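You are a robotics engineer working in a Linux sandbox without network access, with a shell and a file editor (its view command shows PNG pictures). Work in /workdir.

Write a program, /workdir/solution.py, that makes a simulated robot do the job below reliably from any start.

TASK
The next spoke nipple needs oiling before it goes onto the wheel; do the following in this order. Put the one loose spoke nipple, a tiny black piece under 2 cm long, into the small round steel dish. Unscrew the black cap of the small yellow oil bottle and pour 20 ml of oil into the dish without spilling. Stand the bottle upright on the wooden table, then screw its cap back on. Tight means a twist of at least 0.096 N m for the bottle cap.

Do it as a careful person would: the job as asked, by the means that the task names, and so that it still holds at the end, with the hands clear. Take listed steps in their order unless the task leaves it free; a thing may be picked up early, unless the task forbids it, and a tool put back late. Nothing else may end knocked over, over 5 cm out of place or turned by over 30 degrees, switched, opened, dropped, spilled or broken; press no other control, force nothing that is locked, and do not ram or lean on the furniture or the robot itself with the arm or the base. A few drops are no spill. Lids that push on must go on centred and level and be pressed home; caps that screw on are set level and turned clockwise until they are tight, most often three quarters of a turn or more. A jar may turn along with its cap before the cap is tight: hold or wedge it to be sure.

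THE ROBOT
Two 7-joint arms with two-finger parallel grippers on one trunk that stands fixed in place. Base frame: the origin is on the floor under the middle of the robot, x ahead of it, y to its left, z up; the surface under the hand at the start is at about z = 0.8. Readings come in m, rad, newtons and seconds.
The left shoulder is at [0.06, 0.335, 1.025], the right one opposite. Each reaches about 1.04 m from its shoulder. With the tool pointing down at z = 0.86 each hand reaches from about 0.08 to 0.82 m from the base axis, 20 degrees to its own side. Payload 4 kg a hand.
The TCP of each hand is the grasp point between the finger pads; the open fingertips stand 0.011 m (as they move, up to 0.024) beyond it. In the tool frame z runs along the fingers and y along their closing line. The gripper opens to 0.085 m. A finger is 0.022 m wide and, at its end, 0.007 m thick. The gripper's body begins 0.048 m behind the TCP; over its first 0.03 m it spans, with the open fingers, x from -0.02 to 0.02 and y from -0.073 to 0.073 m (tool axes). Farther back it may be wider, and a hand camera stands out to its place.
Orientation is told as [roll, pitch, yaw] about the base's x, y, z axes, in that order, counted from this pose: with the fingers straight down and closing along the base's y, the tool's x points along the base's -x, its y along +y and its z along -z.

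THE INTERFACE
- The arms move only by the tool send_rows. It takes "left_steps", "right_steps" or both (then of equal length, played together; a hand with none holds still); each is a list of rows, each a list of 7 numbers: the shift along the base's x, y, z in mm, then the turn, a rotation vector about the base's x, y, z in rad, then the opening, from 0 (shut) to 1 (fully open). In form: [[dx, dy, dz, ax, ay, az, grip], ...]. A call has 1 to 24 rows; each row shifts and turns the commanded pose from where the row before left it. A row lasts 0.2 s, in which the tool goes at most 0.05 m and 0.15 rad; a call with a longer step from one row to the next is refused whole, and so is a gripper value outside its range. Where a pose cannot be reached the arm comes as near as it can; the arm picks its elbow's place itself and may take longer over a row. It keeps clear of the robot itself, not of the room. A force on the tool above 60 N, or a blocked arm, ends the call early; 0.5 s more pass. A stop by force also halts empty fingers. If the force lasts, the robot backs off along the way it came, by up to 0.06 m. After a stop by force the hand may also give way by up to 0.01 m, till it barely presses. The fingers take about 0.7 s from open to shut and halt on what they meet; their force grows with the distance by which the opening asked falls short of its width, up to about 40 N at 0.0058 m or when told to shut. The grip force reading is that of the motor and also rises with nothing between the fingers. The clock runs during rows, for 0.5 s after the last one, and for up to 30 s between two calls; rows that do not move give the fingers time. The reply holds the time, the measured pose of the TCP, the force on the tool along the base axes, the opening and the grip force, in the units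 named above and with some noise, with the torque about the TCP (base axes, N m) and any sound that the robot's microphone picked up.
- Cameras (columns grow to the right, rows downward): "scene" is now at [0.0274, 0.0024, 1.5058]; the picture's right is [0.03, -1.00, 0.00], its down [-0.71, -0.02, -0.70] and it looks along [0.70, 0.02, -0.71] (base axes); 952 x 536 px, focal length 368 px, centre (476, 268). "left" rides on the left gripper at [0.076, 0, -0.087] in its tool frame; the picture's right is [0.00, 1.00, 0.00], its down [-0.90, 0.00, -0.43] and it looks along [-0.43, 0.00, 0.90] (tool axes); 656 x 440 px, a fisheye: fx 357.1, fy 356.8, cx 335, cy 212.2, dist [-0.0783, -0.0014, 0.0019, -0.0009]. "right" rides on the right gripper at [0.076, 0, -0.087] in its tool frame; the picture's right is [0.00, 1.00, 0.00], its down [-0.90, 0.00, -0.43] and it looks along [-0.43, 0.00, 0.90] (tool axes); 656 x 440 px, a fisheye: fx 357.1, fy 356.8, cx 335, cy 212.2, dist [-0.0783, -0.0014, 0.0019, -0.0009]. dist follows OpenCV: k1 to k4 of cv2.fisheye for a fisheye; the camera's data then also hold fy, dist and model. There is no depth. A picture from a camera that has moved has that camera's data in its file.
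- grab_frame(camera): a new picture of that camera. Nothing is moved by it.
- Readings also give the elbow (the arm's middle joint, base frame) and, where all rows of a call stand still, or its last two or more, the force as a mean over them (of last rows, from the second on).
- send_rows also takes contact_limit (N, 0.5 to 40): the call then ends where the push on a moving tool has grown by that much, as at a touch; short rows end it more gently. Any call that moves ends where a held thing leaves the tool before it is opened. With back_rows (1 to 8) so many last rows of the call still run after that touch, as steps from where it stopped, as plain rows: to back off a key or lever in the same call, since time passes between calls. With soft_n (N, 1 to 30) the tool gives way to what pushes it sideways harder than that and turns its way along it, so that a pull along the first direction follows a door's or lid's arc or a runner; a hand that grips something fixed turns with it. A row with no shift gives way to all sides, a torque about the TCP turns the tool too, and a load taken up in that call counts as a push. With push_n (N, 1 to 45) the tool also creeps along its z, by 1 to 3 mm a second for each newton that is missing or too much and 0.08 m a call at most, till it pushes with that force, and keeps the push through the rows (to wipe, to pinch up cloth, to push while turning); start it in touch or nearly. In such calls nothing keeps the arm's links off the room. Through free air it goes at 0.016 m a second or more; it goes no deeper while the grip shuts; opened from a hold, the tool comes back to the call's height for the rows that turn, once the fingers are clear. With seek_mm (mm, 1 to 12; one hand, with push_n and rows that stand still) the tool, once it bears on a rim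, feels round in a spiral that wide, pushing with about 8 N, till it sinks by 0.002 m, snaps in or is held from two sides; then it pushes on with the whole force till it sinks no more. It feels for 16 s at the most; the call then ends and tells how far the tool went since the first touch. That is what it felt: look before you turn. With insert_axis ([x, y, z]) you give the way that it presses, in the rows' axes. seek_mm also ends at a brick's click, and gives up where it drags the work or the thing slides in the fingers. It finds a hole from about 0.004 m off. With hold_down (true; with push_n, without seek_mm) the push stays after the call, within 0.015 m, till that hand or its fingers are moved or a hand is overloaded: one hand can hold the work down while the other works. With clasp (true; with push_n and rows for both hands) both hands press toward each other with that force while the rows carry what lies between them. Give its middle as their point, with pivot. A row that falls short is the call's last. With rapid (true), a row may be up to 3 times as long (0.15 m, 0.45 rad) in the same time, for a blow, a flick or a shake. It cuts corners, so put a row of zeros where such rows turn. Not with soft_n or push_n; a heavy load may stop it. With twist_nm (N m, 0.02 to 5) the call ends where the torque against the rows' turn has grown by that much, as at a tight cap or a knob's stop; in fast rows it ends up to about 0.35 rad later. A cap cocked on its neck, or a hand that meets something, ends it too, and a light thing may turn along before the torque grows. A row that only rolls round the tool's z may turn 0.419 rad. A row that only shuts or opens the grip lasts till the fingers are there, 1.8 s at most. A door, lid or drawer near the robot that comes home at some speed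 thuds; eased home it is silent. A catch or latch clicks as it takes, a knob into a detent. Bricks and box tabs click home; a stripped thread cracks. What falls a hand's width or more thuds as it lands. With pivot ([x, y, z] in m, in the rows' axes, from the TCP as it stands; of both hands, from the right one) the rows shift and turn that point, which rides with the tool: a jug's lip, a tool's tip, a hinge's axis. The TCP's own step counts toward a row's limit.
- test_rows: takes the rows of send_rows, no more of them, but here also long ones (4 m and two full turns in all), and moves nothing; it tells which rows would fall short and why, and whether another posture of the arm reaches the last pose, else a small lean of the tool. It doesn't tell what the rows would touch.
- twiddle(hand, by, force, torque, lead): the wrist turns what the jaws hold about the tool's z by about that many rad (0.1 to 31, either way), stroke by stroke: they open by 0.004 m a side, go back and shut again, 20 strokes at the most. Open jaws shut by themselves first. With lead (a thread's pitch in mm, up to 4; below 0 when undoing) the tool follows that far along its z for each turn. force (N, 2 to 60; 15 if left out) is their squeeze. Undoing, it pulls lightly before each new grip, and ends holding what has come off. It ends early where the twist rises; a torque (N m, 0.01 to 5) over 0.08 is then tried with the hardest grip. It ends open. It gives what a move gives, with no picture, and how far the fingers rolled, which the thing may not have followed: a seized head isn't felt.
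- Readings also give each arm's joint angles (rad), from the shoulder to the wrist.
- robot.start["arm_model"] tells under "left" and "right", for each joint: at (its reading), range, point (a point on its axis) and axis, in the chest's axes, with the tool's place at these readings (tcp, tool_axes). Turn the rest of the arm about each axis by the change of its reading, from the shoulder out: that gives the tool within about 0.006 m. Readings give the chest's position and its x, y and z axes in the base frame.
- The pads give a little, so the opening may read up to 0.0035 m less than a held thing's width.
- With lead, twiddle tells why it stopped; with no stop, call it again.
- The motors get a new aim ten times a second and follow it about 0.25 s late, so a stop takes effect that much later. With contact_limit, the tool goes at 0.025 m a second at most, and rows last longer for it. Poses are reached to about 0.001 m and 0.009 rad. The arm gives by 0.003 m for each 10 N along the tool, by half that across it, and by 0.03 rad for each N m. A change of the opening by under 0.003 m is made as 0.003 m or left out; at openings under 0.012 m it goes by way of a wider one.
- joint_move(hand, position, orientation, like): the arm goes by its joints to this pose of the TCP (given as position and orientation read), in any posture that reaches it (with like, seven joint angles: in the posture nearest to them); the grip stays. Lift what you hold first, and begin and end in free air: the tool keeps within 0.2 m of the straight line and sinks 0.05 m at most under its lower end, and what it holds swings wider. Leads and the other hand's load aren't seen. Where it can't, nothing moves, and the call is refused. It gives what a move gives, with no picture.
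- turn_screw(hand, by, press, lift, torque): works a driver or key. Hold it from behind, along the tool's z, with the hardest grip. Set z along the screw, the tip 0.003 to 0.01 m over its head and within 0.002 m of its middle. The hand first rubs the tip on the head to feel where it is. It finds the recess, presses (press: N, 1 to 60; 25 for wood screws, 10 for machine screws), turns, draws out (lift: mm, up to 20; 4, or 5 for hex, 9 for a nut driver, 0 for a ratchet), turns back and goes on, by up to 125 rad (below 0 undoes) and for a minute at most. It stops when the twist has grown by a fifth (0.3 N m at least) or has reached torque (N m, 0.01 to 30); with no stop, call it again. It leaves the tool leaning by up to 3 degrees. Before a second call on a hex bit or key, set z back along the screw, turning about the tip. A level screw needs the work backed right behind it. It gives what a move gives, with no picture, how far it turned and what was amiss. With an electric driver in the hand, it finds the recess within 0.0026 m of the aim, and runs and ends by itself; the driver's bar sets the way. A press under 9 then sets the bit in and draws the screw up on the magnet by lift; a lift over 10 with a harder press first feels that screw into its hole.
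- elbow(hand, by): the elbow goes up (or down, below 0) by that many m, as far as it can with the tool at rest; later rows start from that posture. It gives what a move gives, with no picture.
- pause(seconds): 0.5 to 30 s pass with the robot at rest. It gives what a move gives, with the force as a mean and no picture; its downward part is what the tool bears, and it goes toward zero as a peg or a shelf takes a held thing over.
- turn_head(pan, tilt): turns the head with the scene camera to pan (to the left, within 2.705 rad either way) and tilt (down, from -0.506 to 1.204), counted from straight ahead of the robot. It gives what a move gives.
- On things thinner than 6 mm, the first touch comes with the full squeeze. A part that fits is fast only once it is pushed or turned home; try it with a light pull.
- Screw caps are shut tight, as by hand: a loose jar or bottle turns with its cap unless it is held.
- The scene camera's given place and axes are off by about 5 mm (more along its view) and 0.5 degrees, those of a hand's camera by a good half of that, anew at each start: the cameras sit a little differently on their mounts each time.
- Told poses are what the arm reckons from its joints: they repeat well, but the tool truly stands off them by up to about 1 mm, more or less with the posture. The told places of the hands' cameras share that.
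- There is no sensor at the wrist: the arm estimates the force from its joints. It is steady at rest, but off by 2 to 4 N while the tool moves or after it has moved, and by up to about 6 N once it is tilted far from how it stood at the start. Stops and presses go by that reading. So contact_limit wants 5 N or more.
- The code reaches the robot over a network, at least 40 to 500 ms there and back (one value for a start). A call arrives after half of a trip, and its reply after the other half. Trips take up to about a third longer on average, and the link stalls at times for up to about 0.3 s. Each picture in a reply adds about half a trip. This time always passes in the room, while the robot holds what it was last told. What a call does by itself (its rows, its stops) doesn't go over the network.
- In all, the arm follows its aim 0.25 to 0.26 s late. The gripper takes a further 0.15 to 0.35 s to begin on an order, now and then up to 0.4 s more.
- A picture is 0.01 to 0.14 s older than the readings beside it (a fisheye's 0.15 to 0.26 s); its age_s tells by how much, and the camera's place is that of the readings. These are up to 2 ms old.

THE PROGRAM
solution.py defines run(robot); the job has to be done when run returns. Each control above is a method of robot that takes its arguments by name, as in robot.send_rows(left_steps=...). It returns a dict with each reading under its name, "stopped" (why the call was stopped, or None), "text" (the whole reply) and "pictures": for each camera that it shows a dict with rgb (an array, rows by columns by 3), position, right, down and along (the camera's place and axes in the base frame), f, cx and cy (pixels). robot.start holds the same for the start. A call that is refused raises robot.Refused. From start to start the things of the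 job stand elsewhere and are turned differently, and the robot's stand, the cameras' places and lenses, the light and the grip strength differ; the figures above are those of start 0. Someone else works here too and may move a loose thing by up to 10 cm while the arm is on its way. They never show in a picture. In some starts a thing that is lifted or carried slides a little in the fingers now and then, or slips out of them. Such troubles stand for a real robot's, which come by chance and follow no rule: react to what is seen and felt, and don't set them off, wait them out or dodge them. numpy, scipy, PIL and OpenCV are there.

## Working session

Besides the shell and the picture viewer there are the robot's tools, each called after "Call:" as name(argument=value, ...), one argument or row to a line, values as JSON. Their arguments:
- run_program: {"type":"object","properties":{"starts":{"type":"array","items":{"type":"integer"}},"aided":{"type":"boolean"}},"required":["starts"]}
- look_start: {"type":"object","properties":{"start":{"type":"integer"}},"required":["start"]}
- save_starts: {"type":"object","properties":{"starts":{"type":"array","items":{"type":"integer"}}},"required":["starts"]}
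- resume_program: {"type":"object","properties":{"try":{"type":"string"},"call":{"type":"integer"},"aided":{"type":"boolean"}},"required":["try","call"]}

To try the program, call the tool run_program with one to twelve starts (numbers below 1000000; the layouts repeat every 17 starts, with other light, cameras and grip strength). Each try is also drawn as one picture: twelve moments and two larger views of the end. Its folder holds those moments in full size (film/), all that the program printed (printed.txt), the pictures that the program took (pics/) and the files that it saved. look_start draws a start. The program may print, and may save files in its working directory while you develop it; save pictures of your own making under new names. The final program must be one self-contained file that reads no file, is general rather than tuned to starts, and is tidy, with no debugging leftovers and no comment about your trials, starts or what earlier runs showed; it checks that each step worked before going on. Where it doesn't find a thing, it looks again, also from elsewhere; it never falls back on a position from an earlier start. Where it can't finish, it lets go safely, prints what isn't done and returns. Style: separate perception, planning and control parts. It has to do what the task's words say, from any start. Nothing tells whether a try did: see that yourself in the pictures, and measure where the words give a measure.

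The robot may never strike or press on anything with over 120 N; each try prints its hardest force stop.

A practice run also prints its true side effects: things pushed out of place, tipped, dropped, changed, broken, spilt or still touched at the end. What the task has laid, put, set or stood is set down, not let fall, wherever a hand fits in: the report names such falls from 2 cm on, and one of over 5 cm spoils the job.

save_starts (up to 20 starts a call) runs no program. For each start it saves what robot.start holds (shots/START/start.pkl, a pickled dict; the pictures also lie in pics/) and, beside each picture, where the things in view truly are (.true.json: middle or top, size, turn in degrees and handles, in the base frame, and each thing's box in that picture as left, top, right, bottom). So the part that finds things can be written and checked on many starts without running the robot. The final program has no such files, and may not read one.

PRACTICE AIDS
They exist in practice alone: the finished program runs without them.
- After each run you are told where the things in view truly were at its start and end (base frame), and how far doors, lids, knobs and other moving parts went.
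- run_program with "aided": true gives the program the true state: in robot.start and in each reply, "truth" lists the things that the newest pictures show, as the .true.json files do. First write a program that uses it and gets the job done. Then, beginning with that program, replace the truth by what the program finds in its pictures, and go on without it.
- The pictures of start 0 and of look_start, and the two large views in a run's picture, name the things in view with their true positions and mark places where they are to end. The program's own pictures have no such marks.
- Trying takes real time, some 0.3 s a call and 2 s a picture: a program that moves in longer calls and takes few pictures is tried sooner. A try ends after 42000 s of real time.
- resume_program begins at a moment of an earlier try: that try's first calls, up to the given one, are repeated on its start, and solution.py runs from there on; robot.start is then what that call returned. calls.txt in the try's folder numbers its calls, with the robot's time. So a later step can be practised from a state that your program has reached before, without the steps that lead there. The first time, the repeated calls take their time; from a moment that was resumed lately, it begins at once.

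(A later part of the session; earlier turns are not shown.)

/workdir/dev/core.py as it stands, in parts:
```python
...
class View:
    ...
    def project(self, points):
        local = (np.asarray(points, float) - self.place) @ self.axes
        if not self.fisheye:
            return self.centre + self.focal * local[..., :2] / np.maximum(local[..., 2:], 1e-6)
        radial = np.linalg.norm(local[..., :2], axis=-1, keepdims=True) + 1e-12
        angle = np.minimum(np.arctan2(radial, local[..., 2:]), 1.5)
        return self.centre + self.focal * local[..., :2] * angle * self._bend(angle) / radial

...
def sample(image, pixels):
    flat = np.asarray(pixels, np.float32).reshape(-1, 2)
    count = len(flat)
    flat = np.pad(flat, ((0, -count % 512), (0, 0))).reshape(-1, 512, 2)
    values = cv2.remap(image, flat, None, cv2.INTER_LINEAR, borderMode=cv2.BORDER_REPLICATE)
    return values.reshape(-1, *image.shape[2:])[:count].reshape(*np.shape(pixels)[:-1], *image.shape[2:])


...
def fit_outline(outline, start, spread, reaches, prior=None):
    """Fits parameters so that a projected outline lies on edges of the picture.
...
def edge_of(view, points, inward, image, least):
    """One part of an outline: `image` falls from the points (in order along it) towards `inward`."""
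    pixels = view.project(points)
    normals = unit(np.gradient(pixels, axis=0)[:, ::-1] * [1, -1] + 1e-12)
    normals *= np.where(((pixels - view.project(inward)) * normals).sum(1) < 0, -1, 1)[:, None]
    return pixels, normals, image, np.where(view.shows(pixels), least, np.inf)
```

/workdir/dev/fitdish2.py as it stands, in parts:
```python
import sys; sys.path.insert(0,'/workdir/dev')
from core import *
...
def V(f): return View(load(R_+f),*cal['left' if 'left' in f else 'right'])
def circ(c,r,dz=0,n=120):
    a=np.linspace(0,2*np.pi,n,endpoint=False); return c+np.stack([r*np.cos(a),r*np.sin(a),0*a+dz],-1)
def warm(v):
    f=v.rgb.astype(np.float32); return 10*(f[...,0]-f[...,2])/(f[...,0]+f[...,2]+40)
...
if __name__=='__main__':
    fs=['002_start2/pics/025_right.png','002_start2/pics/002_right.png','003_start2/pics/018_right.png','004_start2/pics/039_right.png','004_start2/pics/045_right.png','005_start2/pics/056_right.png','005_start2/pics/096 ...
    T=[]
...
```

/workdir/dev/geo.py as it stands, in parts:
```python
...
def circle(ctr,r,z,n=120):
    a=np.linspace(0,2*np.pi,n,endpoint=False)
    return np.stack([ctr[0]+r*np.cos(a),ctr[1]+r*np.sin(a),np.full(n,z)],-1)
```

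View /tmp/a.png

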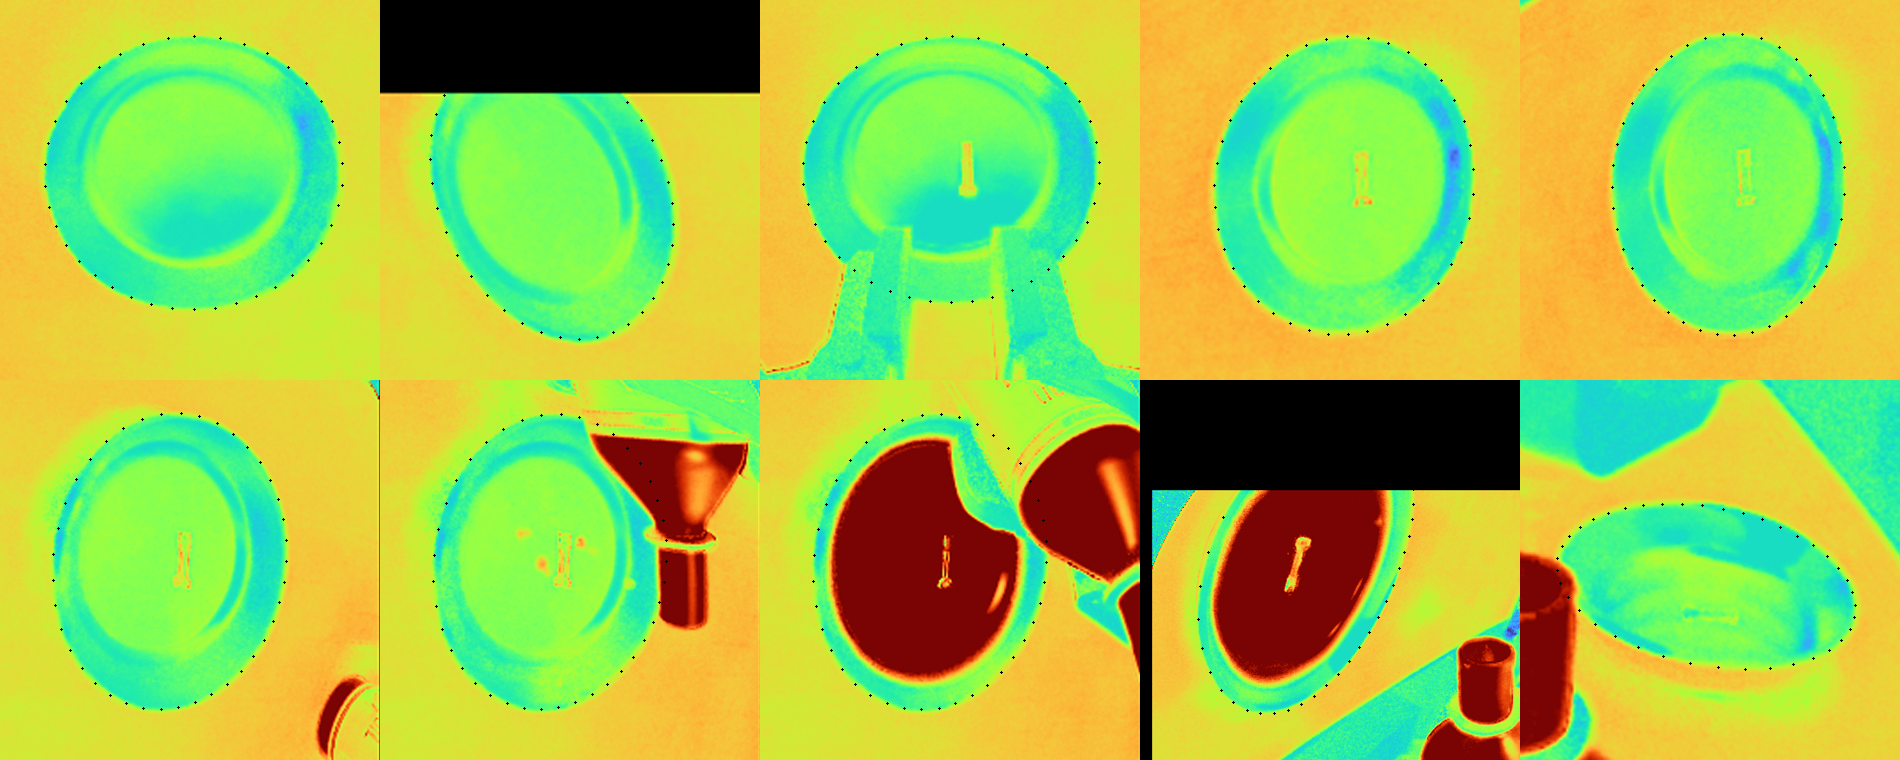

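```bash
cd /workdir/dev && cat > /tmp/t.py <<'EOF'
import sys; sys.path.insert(0,'/workdir/dev')
from fitdish2 import *
import matplotlib; matplotlib.use('Agg'); import matplotlib.pyplot as plt
def rim(v):
    f=v.rgb.astype(np.float32); W=(f[...,0]-1.05*f[...,2])/10
    y,q=fit_outline(lambda x:[edge_of(v,circ(x,0.0418),x,warm(v),0.12)],D,[0.003]*3,(5,3))
    y2,q2=fit_outline(lambda x:[edge_of(v,circ(x,0.0418),x,W,0.3)],y,[0.003]*3,(2,2)); print('rim',y*1000,q,y2*1000,q2)
    return y2
def tint(v):
    f=v.rgb.astype(np.float32); return (f[...,1]-f[...,2])/(f[...,1]+10)
ref=V('005_start2/pics/056_right.png'); C=rim(ref); rim(V('005_start2/pics/096_right.png'))
for f in ['002_start2/pics/025_right.png','004_start2/pics/039_right.png','004_start2/pics/045_right.png']: rim(V(f))
fig,ax=plt.subplots(1,3,figsize=(18,5))
for k,r0,d0 in (('103',0.030,0.0125),('106',0.033,0.009),('110',0.035,0.006),('113',0.036,0.004),('119',0.036,0.004),('116',0.036,0.004)):
    v=V(f'005_start2/pics/{k}_{"left" if k=="116" else "right"}.png'); c=C
    t=tint(v)-(tint(ref) if k!='116' else 0)
    if k=='116': c=rim(v)
    x,q=fit_outline(lambda x:[edge_of(v,circ(c,x[0],-x[1]),c-[0,0,x[1]],-t*10,0.3)],[r0,d0],[0.003,0.003],(5,3,2))
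    print(k,x*1000,q,'centre tint',np.median(sample(t,v.project(circ(c,0.015,-0.013)))))
    if k=='116': continue
    hs=np.arange(0.016,-0.001,-0.0002)
    P=np.stack([circ(c,0.0395-0.75*h,-h) for h in hs],1); S=sample(t,v.project(P))
    for a,sl in zip(ax,(slice(0,12),slice(12,25),slice(48,66))): a.plot(hs*1000,np.median(S[sl],0),label=k); a.grid(True)
ax[0].legend(); plt.tight_layout(); plt.savefig('/tmp/a.png',dpi=80)
EOF
python3 /tmp/t.py
```

```text
Traceback (most recent call last):
  File "/tmp/t.py", line 3, in <module>
    import matplotlib; matplotlib.use('Agg'); import matplotlib.pyplot as plt
    ^^^^^^^^^^^^^^^^^
ModuleNotFoundError: No module named 'matplotlib'
```

View /tmp/a.png

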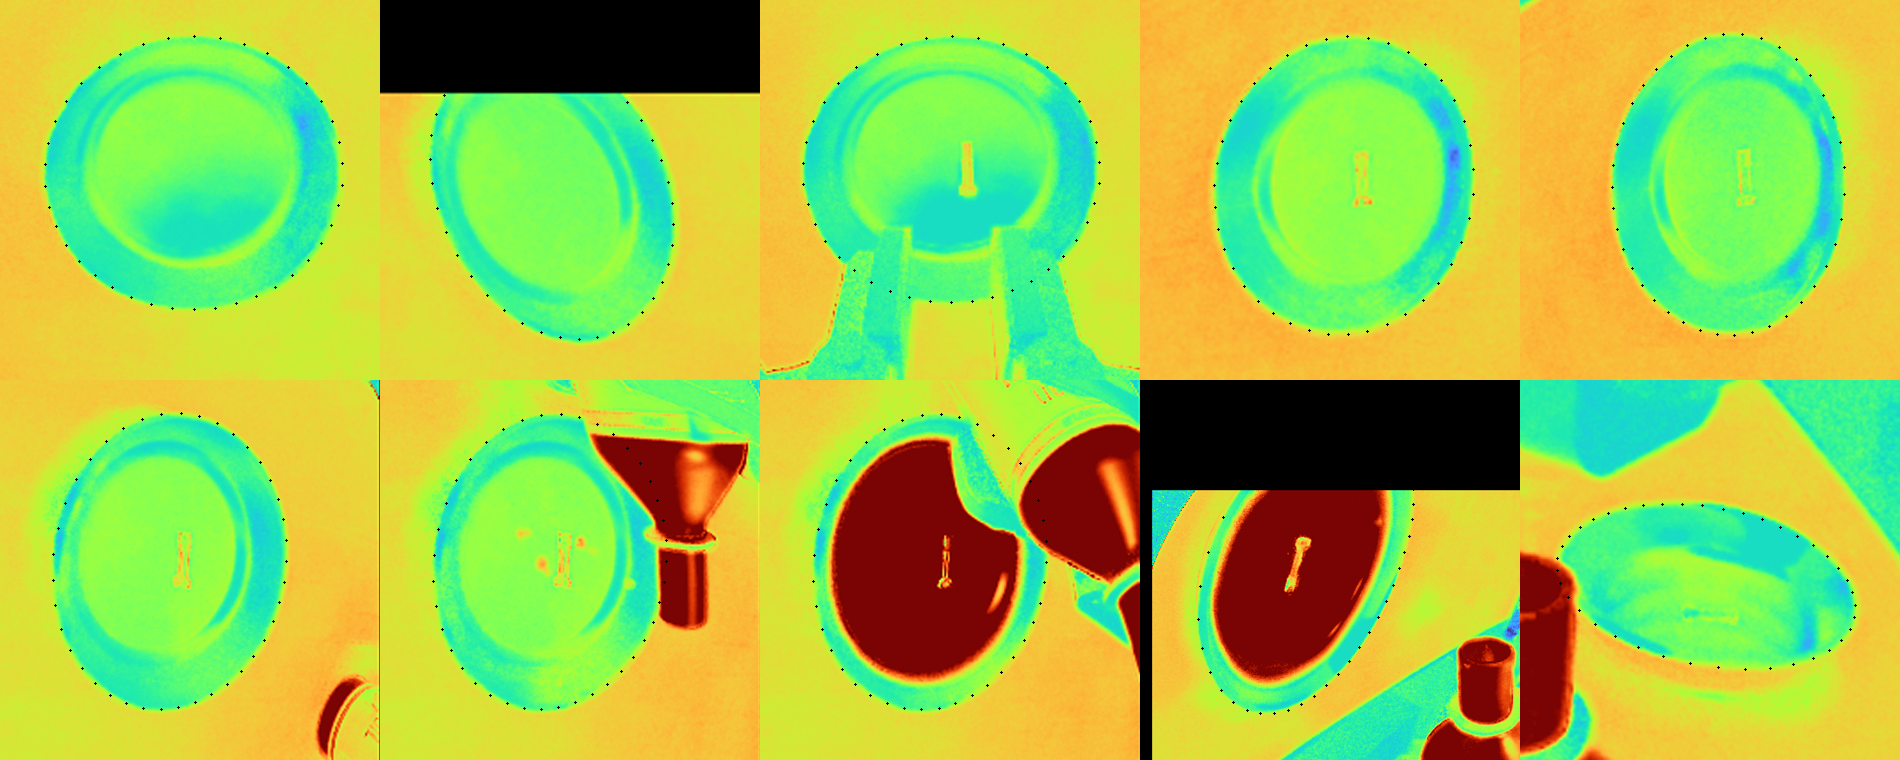

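```bash
cd /workdir/dev && cat > plot.py <<'EOF'
import numpy as np, cv2
COL=[(200,0,0),(0,150,0),(0,0,220),(200,120,0),(160,0,160),(0,150,150),(90,90,90),(255,90,150),(0,0,0),(120,200,0),(0,120,255),(150,80,40)]
def plot(series,w=520,h=360,title='',dots=False,lim=None):
    im=np.full((h,w,3),255,np.uint8)
    xs=np.concatenate([np.asarray(s[0],float) for s in series]); ys=np.concatenate([np.asarray(s[1],float) for s in series])
    x0,x1,y0,y1=lim or (np.nanmin(xs),np.nanmax(xs),np.nanmin(ys),np.nanmax(ys))
    f=lambda x,y:(int(45+(x-x0)/(x1-x0+1e-12)*(w-55)),int(h-22-(y-y0)/(y1-y0+1e-12)*(h-42)))
    def ticks(a,b):
        s=10**np.floor(np.log10((b-a)/4+1e-12)); s*=[1,2,2,5,5,5,5,10,10,10,10][min(10,int((b-a)/4/s)-1)] if (b-a)/s>10 else 1
        return np.arange(np.ceil(a/s)*s,b+1e-9,s)
    for x in ticks(x0,x1): cv2.line(im,f(x,y0),f(x,y1),(225,225,225)); cv2.putText(im,'%g'%round(x,4),(f(x,y0)[0]-8,h-6),0,0.38,(0,0,0))
    for y in ticks(y0,y1): cv2.line(im,f(x0,y),f(x1,y),(225,225,225)); cv2.putText(im,'%g'%round(y,4),(2,f(x0,y)[1]+4),0,0.38,(0,0,0))
    for i,s in enumerate(series):
        P=[f(x,y) for x,y in zip(s[0],s[1]) if np.isfinite(y)]
        if len(P)>1 and dots!='only': cv2.polylines(im,[np.array(P)],False,COL[i%12],1,cv2.LINE_AA)
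        if dots:
            for p in P: cv2.circle(im,p,2,COL[i%12],-1)
        if len(s)>2: cv2.putText(im,str(s[2]),(50,32+13*i),0,0.4,COL[i%12])
    cv2.putText(im,title,(50,14),0,0.45,(0,0,0))
    return im
EOF
python3 - <<'EOF'
s=open('/tmp/t.py').read()
s=s.replace("import matplotlib; matplotlib.use('Agg'); import matplotlib.pyplot as plt","from plot import plot")
s=s.replace("fig,ax=plt.subplots(1,3,figsize=(18,5))","ax=[[],[],[]]")
s=s.replace("a.plot(hs*1000,np.median(S[sl],0),label=k); a.grid(True)","a.append((hs*1000,np.median(S[sl],0),k))")
s=s.replace("ax[0].legend(); plt.tight_layout(); plt.savefig('/tmp/a.png',dpi=80)","Image.fromarray(np.hstack([plot(a) for a in ax])).save('/tmp/a.png')")
open('/tmp/t.py','w').write(s)
EOF
python3 /tmp/t.py
```

```text
rim [423.6  -35.31 820.02] [0.94] [423.74 -35.42 820.38] [0.82]
rim [423.78 -35.01 819.71] [0.54] [423.9  -35.17 820.36] [0.53]
rim [423.25 -33.96 819.26] [0.81] [423.29 -34.14 819.61] [0.93]
rim [423.22 -34.54 820.16] [0.95] [423.2  -34.95 819.91] [1.]
rim [423.44 -34.23 820.63] [0.94] [423.43 -34.38 820.76] [0.93]
103 [30.12 13.07] [0.64] centre tint 0.31412017
106 [33.13  8.73] [0.68] centre tint 0.42898428
110 [34.14  7.97] [0.72] centre tint 0.5497217
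113 [34.17  7.73] [0.73] centre tint 0.60822356
119 [35.37  5.82] [0.49] centre tint 0.6444856
rim [424.15 -33.69 821.3 ] [0.53] [424.05 -33.84 821.1 ] [0.57]
116 [36.83  3.97] [0.6] centre tint 0.70882404
```

View /tmp/a.png

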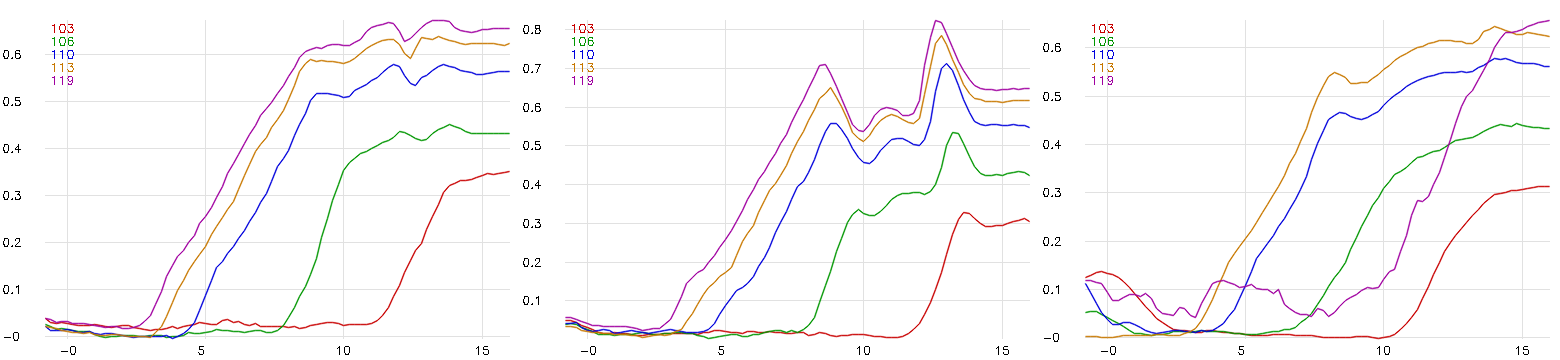

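```bash
cd /workdir; ls; ls dev runs; cat dev/core.py
```

```text
dev
pics
runs
shots
solution.py
start0
dev:
core.py
e1.py
e2.py
e3.py
e4.py
e5.py
e6.py
fing.py
fitbottle.py
fitdish.py
fitdish2.py
geo.py
lib0.py
mont.py
plot.py

runs:
002_start2
003_start2
004_start2
005_start2
006_start2
007_start2
import cv2
import numpy as np
from scipy import ndimage
from scipy.optimize import least_squares
from scipy.spatial.transform import Rotation

UP = np.array([0.0, 0.0, 1.0])
TOOL_DOWN = np.diag([-1.0, 1.0, -1.0])


def turn(vector):
    return Rotation.from_rotvec(vector).as_matrix()


def unit(v):
    return v / np.linalg.norm(v, axis=-1, keepdims=True)


class View:
    """A picture with its camera's place and axes (columns: right, down, along)."""

    def __init__(self, picture, shift=np.zeros(3), twist=np.zeros(3)):
        self.picture = picture
        axes = np.column_stack([picture["right"], picture["down"], picture["along"]])
        self.place = np.asarray(picture["position"], float) + axes @ shift
        self.axes = axes @ turn(twist)
        self.focal = np.array([picture["f"], picture.get("fy", picture["f"])])
        self.centre = np.array([picture["cx"], picture["cy"]])
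        self.fisheye = picture.get("model") == "fisheye"
        self.rgb = picture["rgb"]

    def _bend(self, angle):
        return 1 + sum(k * angle ** (2 * i + 2) for i, k in enumerate(self.picture["dist"]))

    def project(self, points):
        local = (np.asarray(points, float) - self.place) @ self.axes
        if not self.fisheye:
            return self.centre + self.focal * local[..., :2] / np.maximum(local[..., 2:], 1e-6)
        radial = np.linalg.norm(local[..., :2], axis=-1, keepdims=True) + 1e-12
        angle = np.minimum(np.arctan2(radial, local[..., 2:]), 1.5)
        return self.centre + self.focal * local[..., :2] * angle * self._bend(angle) / radial

    def rays(self, pixels):
        flat = (np.asarray(pixels, float) - self.centre) / self.focal
        if not self.fisheye:
            return unit(np.concatenate([flat, np.ones_like(flat[..., :1])], -1)) @ self.axes.T
        radial = np.linalg.norm(flat, axis=-1, keepdims=True) + 1e-12
        angle = radial
        for _ in range(8):
            angle = radial / self._bend(angle)
        return np.concatenate([flat * np.sin(angle) / radial, np.cos(angle)], -1) @ self.axes.T

    def on_plane(self, pixels, z):
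        rays = self.rays(pixels)
        return self.place + rays * (z - self.place[2]) / rays[..., 2:]

    def shows(self, pixels, margin=2):
        height, width = self.rgb.shape[:2]
        inside = ((pixels >= margin) & (pixels <= np.array([width, height]) - 1 - margin)).all(-1)
        if self.fisheye:
            inside &= np.linalg.norm(pixels - self.centre, axis=-1) < 335 - margin
        return inside


def sample(image, pixels):
    flat = np.asarray(pixels, np.float32).reshape(-1, 2)
    count = len(flat)
    flat = np.pad(flat, ((0, -count % 512), (0, 0))).reshape(-1, 512, 2)
    values = cv2.remap(image, flat, None, cv2.INTER_LINEAR, borderMode=cv2.BORDER_REPLICATE)
    return values.reshape(-1, *image.shape[2:])[:count].reshape(*np.shape(pixels)[:-1], *image.shape[2:])


def find_edges(image, pixels, normals, reach):
    """Along each normal: where `image` rises most steeply (px from the point), and by how much."""
    offsets = np.arange(-reach - 1.5, reach + 1.6, 0.25)
    along = normals[:, ::-1] * [1, -1]
    spots = pixels[:, None] + offsets[:, None] * normals[:, None]
    profile = sum(sample(image, spots + k * along[:, None]) for k in (-1, 0, 1)) / 3
    slope = ndimage.gaussian_filter1d(profile, 3.0, axis=1, order=1, mode="nearest")[:, 5:-5] * 4
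    best = np.clip(slope.argmax(1), 1, slope.shape[1] - 2)
    low, peak, high = (slope[np.arange(len(best)), best + k] for k in (-1, 0, 1))
    is_peak = (peak >= low) & (peak >= high)
    fraction = np.clip(0.5 * (high - low) / np.maximum(2 * peak - low - high, 1e-9), -0.5, 0.5)
    return offsets[5:-5][best] + 0.25 * fraction, np.where(is_peak, peak, 0.0)


def fit_outline(outline, start, spread, reaches, prior=None):
    """Fits parameters so that a projected outline lies on edges of the picture.

    outline(parameters) gives a list of (pixels, normals, image, least slope); the image rises
    along the normals. spread is how far each parameter is expected to lie from prior.
    Returns the parameters and the share of each part's points that found an edge there.
    """
    start, spread = np.asarray(start, float), np.asarray(spread, float)
    prior = start if prior is None else np.asarray(prior, float)
    now = start
    for reach in reaches:
        parts = outline(now)
        found = [find_edges(image, pixels, normals, reach) for pixels, normals, image, _ in parts]
        seen = [slope > part[3] for (_, slope), part in zip(found, parts)]
        use = np.concatenate(seen)
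        pixels = np.concatenate([part[0] for part in parts])
        normals = np.concatenate([part[1] for part in parts])
        offsets = np.concatenate([offset for offset, _ in found])
        slopes = []
        for step in np.diag(spread * 0.02):
            moved = np.concatenate([part[0] for part in outline(now + step)])
            slopes.append(((moved - pixels) * normals).sum(1) / 0.02)
        slopes = np.array(slopes).T
        change, scale = np.zeros(len(now)), max(0.5, reach / 4)
        for wide in (4, 3, 2, 1.5, 1, 1, 1):
            weight = use / (1 + ((offsets - slopes @ change) / (scale * wide)) ** 2) ** 2
            normal = slopes.T @ (slopes * weight[:, None]) + np.eye(len(now))
            change = np.linalg.solve(normal, slopes.T @ (weight * offsets) - (now - prior) / spread)
        now = now + change * spread
    good = use & (np.abs(offsets - slopes @ change) < 1.0)
    bounds = np.cumsum([len(s) for s in seen])[:-1]
    return now, np.array([part.mean() if len(part) else 0.0 for part in np.split(good, bounds)])


def edge_of(view, points, inward, image, least):
    """One part of an outline: `image` falls from the points (in order along it) towards `inward`."""
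    pixels = view.project(points)
    normals = unit(np.gradient(pixels, axis=0)[:, ::-1] * [1, -1] + 1e-12)
    normals *= np.where(((pixels - view.project(inward)) * normals).sum(1) < 0, -1, 1)[:, None]
    return pixels, normals, image, np.where(view.shows(pixels), least, np.inf)
```

```bash
cd /workdir; cat dev/fing.py; echo ------; cat dev/fitbottle.py; echo ------; cat dev/fitdish2.py; echo -----; cat dev/lib0.py; echo ----; cat dev/geo.py
```

```text
import sys; sys.path.insert(0,'/workdir/dev')
from core import *
import pickle
from lib0 import rot_of
np.set_printoptions(precision=2,suppress=True,linewidth=200)
def segs(m):
    A,Bq,C,Dq=m
    return [((0.010,0.0445,A),(0.010,0.0485,A),8),((0.007,Bq,0.011),(-0.007,Bq,0.011),16),((-0.011,C,0.004),(-0.011,C,-0.02),20),((0.011,Dq,0.007),(0.011,Dq,0.002),6)]
def calib(c,p,R,m,x0=None):
    img=np.sqrt(c['rgb'].astype(np.float32).mean(2))
    def outline(x):
        v=View(c,x[:3],x[3:]); out=[]
        for s in (-1,1):
            for a,b,n in segs(m):
                P=np.linspace(a,b,n)*[1,s,1]
                out.append(edge_of(v,p+P@R.T,p+R@[0.004,s*0.046,-0.005],img,0.5))
        return out
    if x0 is None:
        g=np.arange(-0.007,0.0071,0.001); best=(-1e9,None)
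        for dz in (-0.004,0,0.004):
            o=outline(np.array([0,0,dz,0,0,0])); px=np.concatenate([q[0] for q in o]); nn=np.concatenate([q[1] for q in o])
            sh=np.stack(np.meshgrid(g,g),-1).reshape(-1,2); U=px[None]-sh[:,None]*357/0.125
            sc=np.minimum(sample(img,U+2.5*nn)-sample(img,U-2.5*nn),3).mean(1)
            if sc.max()>best[0]: best=(sc.max(),np.r_[sh[sc.argmax()],dz,0,0,0])
        x0=best[1]
    x,q=fit_outline(outline,x0,[0.003]*3+[0.004]*3,(5,3,2),prior=np.zeros(6))
    o=outline(x); res=[np.median(find_edges(img,a,b,2)[0]) for a,b,_,_ in o]
    return x,q,np.array(res)
if __name__=='__main__':
  data=[]
  for s in range(17):
    d=pickle.load(open(f'/workdir/shots/{s}/start.pkl','rb'))
    for h in ('left','right'): data.append((d['pictures'][h],np.array(d[h+'_position']),rot_of(d[h+'_orientation'])))
  for m in ([0.011,0.0425,0.0425,0.05],[0.0100,0.0425,0.0425,0.05],[0.009,0.0427,0.0427,0.05]):
    r=[calib(*d,m) for d in data]
    X=np.array([a[0] for a in r])*1000
    print(m,'\nmean',X.mean(0),'std',X.std(0),'\nq',np.mean([a[1] for a in r],0),np.min([a[1].mean() for a in r]),'res',np.median([a[2] for a in r],0))
  print(X[4:6])
------
import sys; sys.path.insert(0,'/workdir/dev')
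from core import *
from geo import load
from PIL import Image
from lib0 import side,Rz
np.set_printoptions(precision=2,suppress=True,linewidth=200)
R_='/workdir/runs/'
cal={'left':(np.array([-0.78,-0.55,5.1])/1000,np.array([0.6,-1.4,-2.5])/1000),'right':(np.array([-1.1,0.6,1.15])/1000,np.array([-0.65,1.4,2.5])/1000)}
class Round:
    def __init__(s,view,foot,axis):
        s.view,s.foot,s.axis=view,foot,axis
        d=view.place-foot; s.h=d@axis; d=d-s.h*axis; s.rho=np.linalg.norm(d); s.front=d/s.rho; s.side=np.cross(axis,s.front)
    def at(s,r,h,a):
        r,h,a=[np.asarray(q,float)[...,None] for q in np.broadcast_arrays(r,h,a)]
        return s.foot+h*s.axis+r*(np.cos(a)*s.front+np.sin(a)*s.side)
    def limb(s,a,b,n,sign):
        r,h=np.linspace(a,b,n).T; lean=(a[0]-b[0])/(b[1]-a[1])
        return s.at(r,h,sign*np.arccos(np.clip((r-lean*(s.h-h))/s.rho,-0.95,0.95)))
def imgs(v):
    f=v.rgb.astype(np.float32); yel=(f[...,:2].min(2)-f[...,2])/(f[...,:2].mean(2)+25)
    return -yel*10,np.sqrt(f[...,:2].mean(2))
names='lt lb r1 h1 r2 h2 rr hr rn hn rc hc'.split()
m0=np.array([55,9,16.5,63,9,72,8.8,77.3,6,93.7,8.8,96.3])/1000
def outl(v,I,foot,axis,m,capped):
    lt,lb,r1,h1,r2,h2,rr,hr,rn,hn,rc,hc=m; o=Round(v,foot,axis); pale,light=I; out=[]
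    a=np.linspace(-1,1,24); el=np.arctan2(o.h-0.06,o.rho)
    out.append(edge_of(v,o.at(0.019,lt,a*1.1),o.at(0.019,lt+0.003,a*1.1),pale,0.4))
    if el<0.9: out.append(edge_of(v,o.at(0.019,lb,a*0.8),o.at(0.019,lb-0.003,a*0.8),pale,0.4))
    out.append(edge_of(v,o.at(rr,hr,a*(1.2 if el>0.3 else 0.6)),o.at(rr-0.001,hr+0.001,a*(1.2 if el>0.3 else 0.6)),light,0.5))
    for sg in (-1,1):
        out.append(edge_of(v,o.limb((0.019,0.056),(0.019,0.059),5,sg),o.at(0,0.058,0),pale,0.25))
        if el<0.75: out.append(edge_of(v,o.limb((r1,0.063),(r2,0.072),10,sg),o.at(0,0.063,0),pale,0.25))
        if capped: out.append(edge_of(v,o.limb((rc,0.083),(rc,0.094),10,sg),o.at(0,0.088,0),light,0.5))
        else: out.append(edge_of(v,o.limb((rn,0.084),(rn,0.092),10,sg),o.at(0,0.088,0),pale,0.25))
    if el>0.2:
        if capped: out.append(edge_of(v,o.at(rc-0.0004,hc,np.pi+a*1.1),o.at(0,0.088,0),light,0.5))
        else: out.append(edge_of(v,o.at(rn-0.0002,hn,np.pi+a*1.1),o.at(0,0.088,0),pale,0.25))
    return out
L=[('003_start2/pics/025_left.png',[0.5338,0.206,0.8],1),('003_start2/pics/023_left.png',[0.5338,0.206,0.8],1),('003_start2/pics/028_left.png',[0.5338,0.206,0.8],1),('006_start2/pics/053_left.png',[0.4798,0.089,0.8003],0),('006_start2/pics/065_left.png',[0.4798,0.089,0.8003],1),('004_start2/pics/039_right.png',[0.4798,0.089,0.8003],1)]
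V=[View(load(R_+f),*cal['left' if 'left' in f else 'right']) for f,_,_ in L]; I=[imgs(v) for v in V]
def outline(x):
    out=[]
    for i,(v,(f,b,c)) in enumerate(zip(V,L)): out+=outl(v,I[i],np.array(b)+x[12+3*i:15+3*i],UP,x[:12],c)
    return out
x,q=fit_outline(outline,np.r_[m0,np.zeros(3*len(L))],[0.002]*12+[0.0003]*3*len(L),(6,4,3,2,2))
print(dict(zip(names,(x[:12]*1000).round(2)))); print(x[12:].reshape(-1,3)*1000); print(q)
T=[]
for i,(v,(f,b,c)) in enumerate(zip(V,L)):
    b=np.array(b); u=v.project(b+[0,0,0.055]); h=0.058/np.linalg.norm(v.place-b-[0,0,0.055])*357; S=320/h
    M=np.array([[S,0,160-S*u[0]],[0,S,330-S*u[1]]]); im=cv2.warpAffine(v.rgb,M,(320,620),flags=cv2.INTER_CUBIC)
    for part in outl(v,I[i],b+x[12+3*i:15+3*i],UP,x[:12],c):
        for p in part[0]: cv2.circle(im,tuple(np.round(M@[*p,1]).astype(int)),1,(255,0,0),-1)
    T.append(im)
Image.fromarray(np.hstack(T)).save('/tmp/a.png')
------
import sys; sys.path.insert(0,'/workdir/dev')
from core import *
from geo import load
from PIL import Image
np.set_printoptions(precision=2,suppress=True,linewidth=200)
R_='/workdir/runs/'
cal={'left':(np.array([-0.78,-0.55,5.1])/1000,np.array([0.6,-1.4,-2.5])/1000),'right':(np.array([-1.1,0.6,1.15])/1000,np.array([-0.65,1.4,2.5])/1000)}
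def V(f): return View(load(R_+f),*cal['left' if 'left' in f else 'right'])
def circ(c,r,dz=0,n=120):
    a=np.linspace(0,2*np.pi,n,endpoint=False); return c+np.stack([r*np.cos(a),r*np.sin(a),0*a+dz],-1)
def warm(v):
    f=v.rgb.astype(np.float32); return 10*(f[...,0]-f[...,2])/(f[...,0]+f[...,2]+40)
D=np.array([0.424,-0.035,0.821])
if __name__=='__main__':
    fs=['002_start2/pics/025_right.png','002_start2/pics/002_right.png','003_start2/pics/018_right.png','004_start2/pics/039_right.png','004_start2/pics/045_right.png','005_start2/pics/056_right.png','005_start2/pics/096_right.png','005_start2/pics/119_right.png','005_start2/pics/116_left.png','006_start2/pics/053_left.png']
    T=[]
    for f in fs:
        v=V(f); W=warm(v)
        x,q=fit_outline(lambda x:[edge_of(v,circ(np.r_[x[:2],0.821],x[2]),np.r_[x[:2],0.821],W,0.12)],[*D[:2],0.0415],[0.003,0.003,0.002],(5,3,2))
        y,q2=fit_outline(lambda x:[edge_of(v,circ(x,0.0418),x,W,0.12)],D,[0.003,0.003,0.003],(5,3,2))
        print(f,x*1000,q,y*1000,q2)
        u=v.project(D); h=0.052/np.linalg.norm(v.place-D)*357; S=190/h
        M=np.array([[S,0,190-S*u[0]],[0,S,190-S*u[1]]]); im=cv2.warpAffine(cv2.applyColorMap(np.clip(W*50+80,0,255).astype(np.uint8),cv2.COLORMAP_TURBO)[...,::-1],M,(380,380),flags=cv2.INTER_CUBIC)
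        for p in v.project(circ(y,0.0418,n=40)): cv2.circle(im,tuple(np.round(M@[*p,1]).astype(int)),1,(0,0,0),-1)
        T.append(im)
    Image.fromarray(np.vstack([np.hstack(T[:5]),np.hstack(T[5:])])).save('/tmp/a.png')
-----
import numpy as np, time, pickle
from scipy.spatial.transform import Rotation as Rot
R0 = np.array([[-1.,0,0],[0,1,0],[0,0,-1]])
def rot_of(rpy): return Rot.from_euler('xyz', rpy).as_matrix() @ R0
def rpy_of(R): return Rot.from_matrix(R @ R0.T).as_euler('xyz')
def Rz(a): return Rot.from_rotvec([0,0,a]).as_matrix()
def Ry(a): return Rot.from_rotvec([0,a,0]).as_matrix()
def Rx(a): return Rot.from_rotvec([a,0,0]).as_matrix()
class B:
    def __init__(s, robot):
        s.r=robot; s.last=dict(robot.start); s.grip={h:min(1,robot.start[h+'_grip_width']/0.085) for h in ('left','right')}
        s.truth={}
        s.note(robot.start)
    def note(s, rep):
        s.last.update(rep)
        for t in rep.get('truth',[]) or []:
            if isinstance(t,dict): s.truth[t['name']]=t
        return rep
    def pose(s,h): return np.array(s.last[h+'_position']), rot_of(s.last[h+'_orientation'])
    def rows(s,h,p,R=None,grip=None,step=0.04,turn=0.14,n=None):
        p0,Rc=s.pose(h)
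        d=np.array(p)-p0
        w=np.zeros(3) if R is None else Rot.from_matrix(R@Rc.T).as_rotvec()
        if grip is not None: s.grip[h]=grip
        n=n or max(1,int(np.ceil(max(np.linalg.norm(d)/step,np.linalg.norm(w)/turn))))
        return [list(map(float,[*(d/n*1000),*(w/n),s.grip[h]]))]*n
    def move(s,h,p,R=None,grip=None,step=0.04,turn=0.14,**kw):
        rows=s.rows(h,p,R,grip,step,turn)
        for i in range(0,len(rows),24):
            rep=s.note(s.r.send_rows(**{h+'_steps':rows[i:i+24]},**kw))
            if rep['stopped']: print('STOP',rep['stopped']); break
        return rep
    def setgrip(s,h,g,n=2):
        s.grip[h]=g
        return s.note(s.r.send_rows(**{h+'_steps':[[0,0,0,0,0,0,g]]*n}))
    def show(s,h,tag=''):
        L=s.last
        print(tag,'t',L['t'],L[h+'_position'],L[h+'_orientation'],'F',L[h+'_wrist_force'],'T',L[h+'_torque'],'w',L[h+'_grip_width'],'gf',L[h+'_grasp_force'],'q',L[h+'_joint angles'])
def side(psi,phi):
    z=np.array([np.cos(psi)*np.cos(phi),np.sin(psi)*np.cos(phi),-np.sin(phi)])
    x=np.array([np.cos(psi)*np.sin(phi),np.sin(psi)*np.sin(phi),np.cos(phi)])
    return np.column_stack([x,np.cross(z,x),z])
def tr(b,names=('oil bottle','bottle cap','spoke nipple','nipple dish')):
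    for n in names: print('   ',b.truth.get(n))
def tail(rep): 
    return ' | '.join(l for l in rep['text'].split('\n') if not l.startswith(('left_','right_','chest','head','t:')))
def weigh(b,C,S=(0.52,-0.75)):
    robot=b.r
    b.move('right',[C[0],C[1],0.95],R0,grip=0.4,step=0.02)
    b.move('right',[C[0],C[1],0.906],R0,step=0.01)
    b.setgrip('right',0); b.show('right','cap')
    b.move('right',[C[0],C[1],0.95],R0,step=0.01)
    b.move('right',[0.45,-0.1,1.05],R0,step=0.02)
    rep=b.move('right',[0.45,-0.6,1.05],R0,step=0.03); print(tail(rep))
    rep=b.move('right',[S[0],S[1],1.03],R0,step=0.02); print(tail(rep)); b.show('right','over scale')
    b.note(robot.grab_frame(camera='right'))
    rep=b.move('right',[S[0],S[1],0.94],R0,step=0.004,contact_limit=5); b.show('right','on scale')
    b.setgrip('right',0.6); b.note(robot.pause(seconds=2))
    b.note(robot.grab_frame(camera='right'))
def weigh(b,C,S=(0.53,-0.745)):
    robot=b.r; Rw=Rz(-1.2)@R0
    b.move('right',[C[0],C[1],0.95],R0,grip=0.4,step=0.02)
    b.move('right',[C[0],C[1],0.906],R0,step=0.01)
    b.setgrip('right',0); b.show('right','cap')
    b.move('right',[C[0],C[1],0.95],R0,step=0.01)
    b.move('right',[0.48,-0.1,1.02],Rw,step=0.02)
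    rep=b.move('right',[0.48,-0.6,1.02],Rw,step=0.04); print(tail(rep))
    rep=b.move('right',[S[0],S[1],1.0],Rw,step=0.02); print(tail(rep)); b.show('right','over scale')
    rep=b.move('right',[S[0],S[1],0.96],Rw,step=0.003,contact_limit=5); b.show('right','on scale'); print(tail(rep))
    if not rep['stopped']: return
    b.setgrip('right',0.6); b.note(robot.pause(seconds=2))
    b.move('right',[S[0],S[1]+0.03,1.03],Rw,step=0.02)
    b.note(robot.grab_frame(camera='right'))
----
import numpy as np, json, cv2
from PIL import Image
def load(path):
    d=json.load(open(path.replace('.png','.json')))
    d={k:(np.array(v) if isinstance(v,list) else v) for k,v in d.items()}
    d['rgb']=np.array(Image.open(path).convert('RGB'))
    return d
def project(c,P):
    P=np.asarray(P,float)-c['position']
    x,y,z=P@c['right'],P@c['down'],P@c['along']
    if c.get('model')=='fisheye':
        r=np.hypot(x,y)+1e-12; t=np.arctan2(r,z); k=c['dist']
        td=t*(1+k[0]*t**2+k[1]*t**4+k[2]*t**6+k[3]*t**8)
        return np.stack([c['cx']+c['f']*td*x/r,c['cy']+c['fy']*td*y/r],-1)
    return np.stack([c['cx']+c['f']*x/z,c['cy']+c['f']*y/z],-1)
def ray(c,uv):
    uv=np.asarray(uv,float)
    x=(uv[...,0]-c['cx'])/c['f']; y=(uv[...,1]-c['cy'])/c.get('fy',c['f'])
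    if c.get('model')=='fisheye':
        td=np.hypot(x,y)+1e-12; t=td.copy(); k=c['dist']
        for _ in range(10): t=td/(1+k[0]*t**2+k[1]*t**4+k[2]*t**6+k[3]*t**8)
        s=np.sin(t)/td; v=np.stack([x*s,y*s,np.cos(t)],-1)
    else:
        v=np.stack([x,y,np.ones_like(x)],-1); v/=np.linalg.norm(v,axis=-1,keepdims=True)
    return v@np.array([c['right'],c['down'],c['along']])
def sample(img,uv):
    return cv2.remap(img.astype(np.float32),uv[...,0].astype(np.float32),uv[...,1].astype(np.float32),cv2.INTER_LINEAR)
def ortho(c,ctr,z,half,n):
    g=np.linspace(half,-half,n); X,Y=np.meshgrid(g,g,indexing='ij')
    P=np.stack([ctr[0]+X,ctr[1]+Y,np.full_like(X,z)],-1)
    return sample(c['rgb'],project(c,P))
def circle(ctr,r,z,n=120):
    a=np.linspace(0,2*np.pi,n,endpoint=False)
    return np.stack([ctr[0]+r*np.cos(a),ctr[1]+r*np.sin(a),np.full(n,z)],-1)
```

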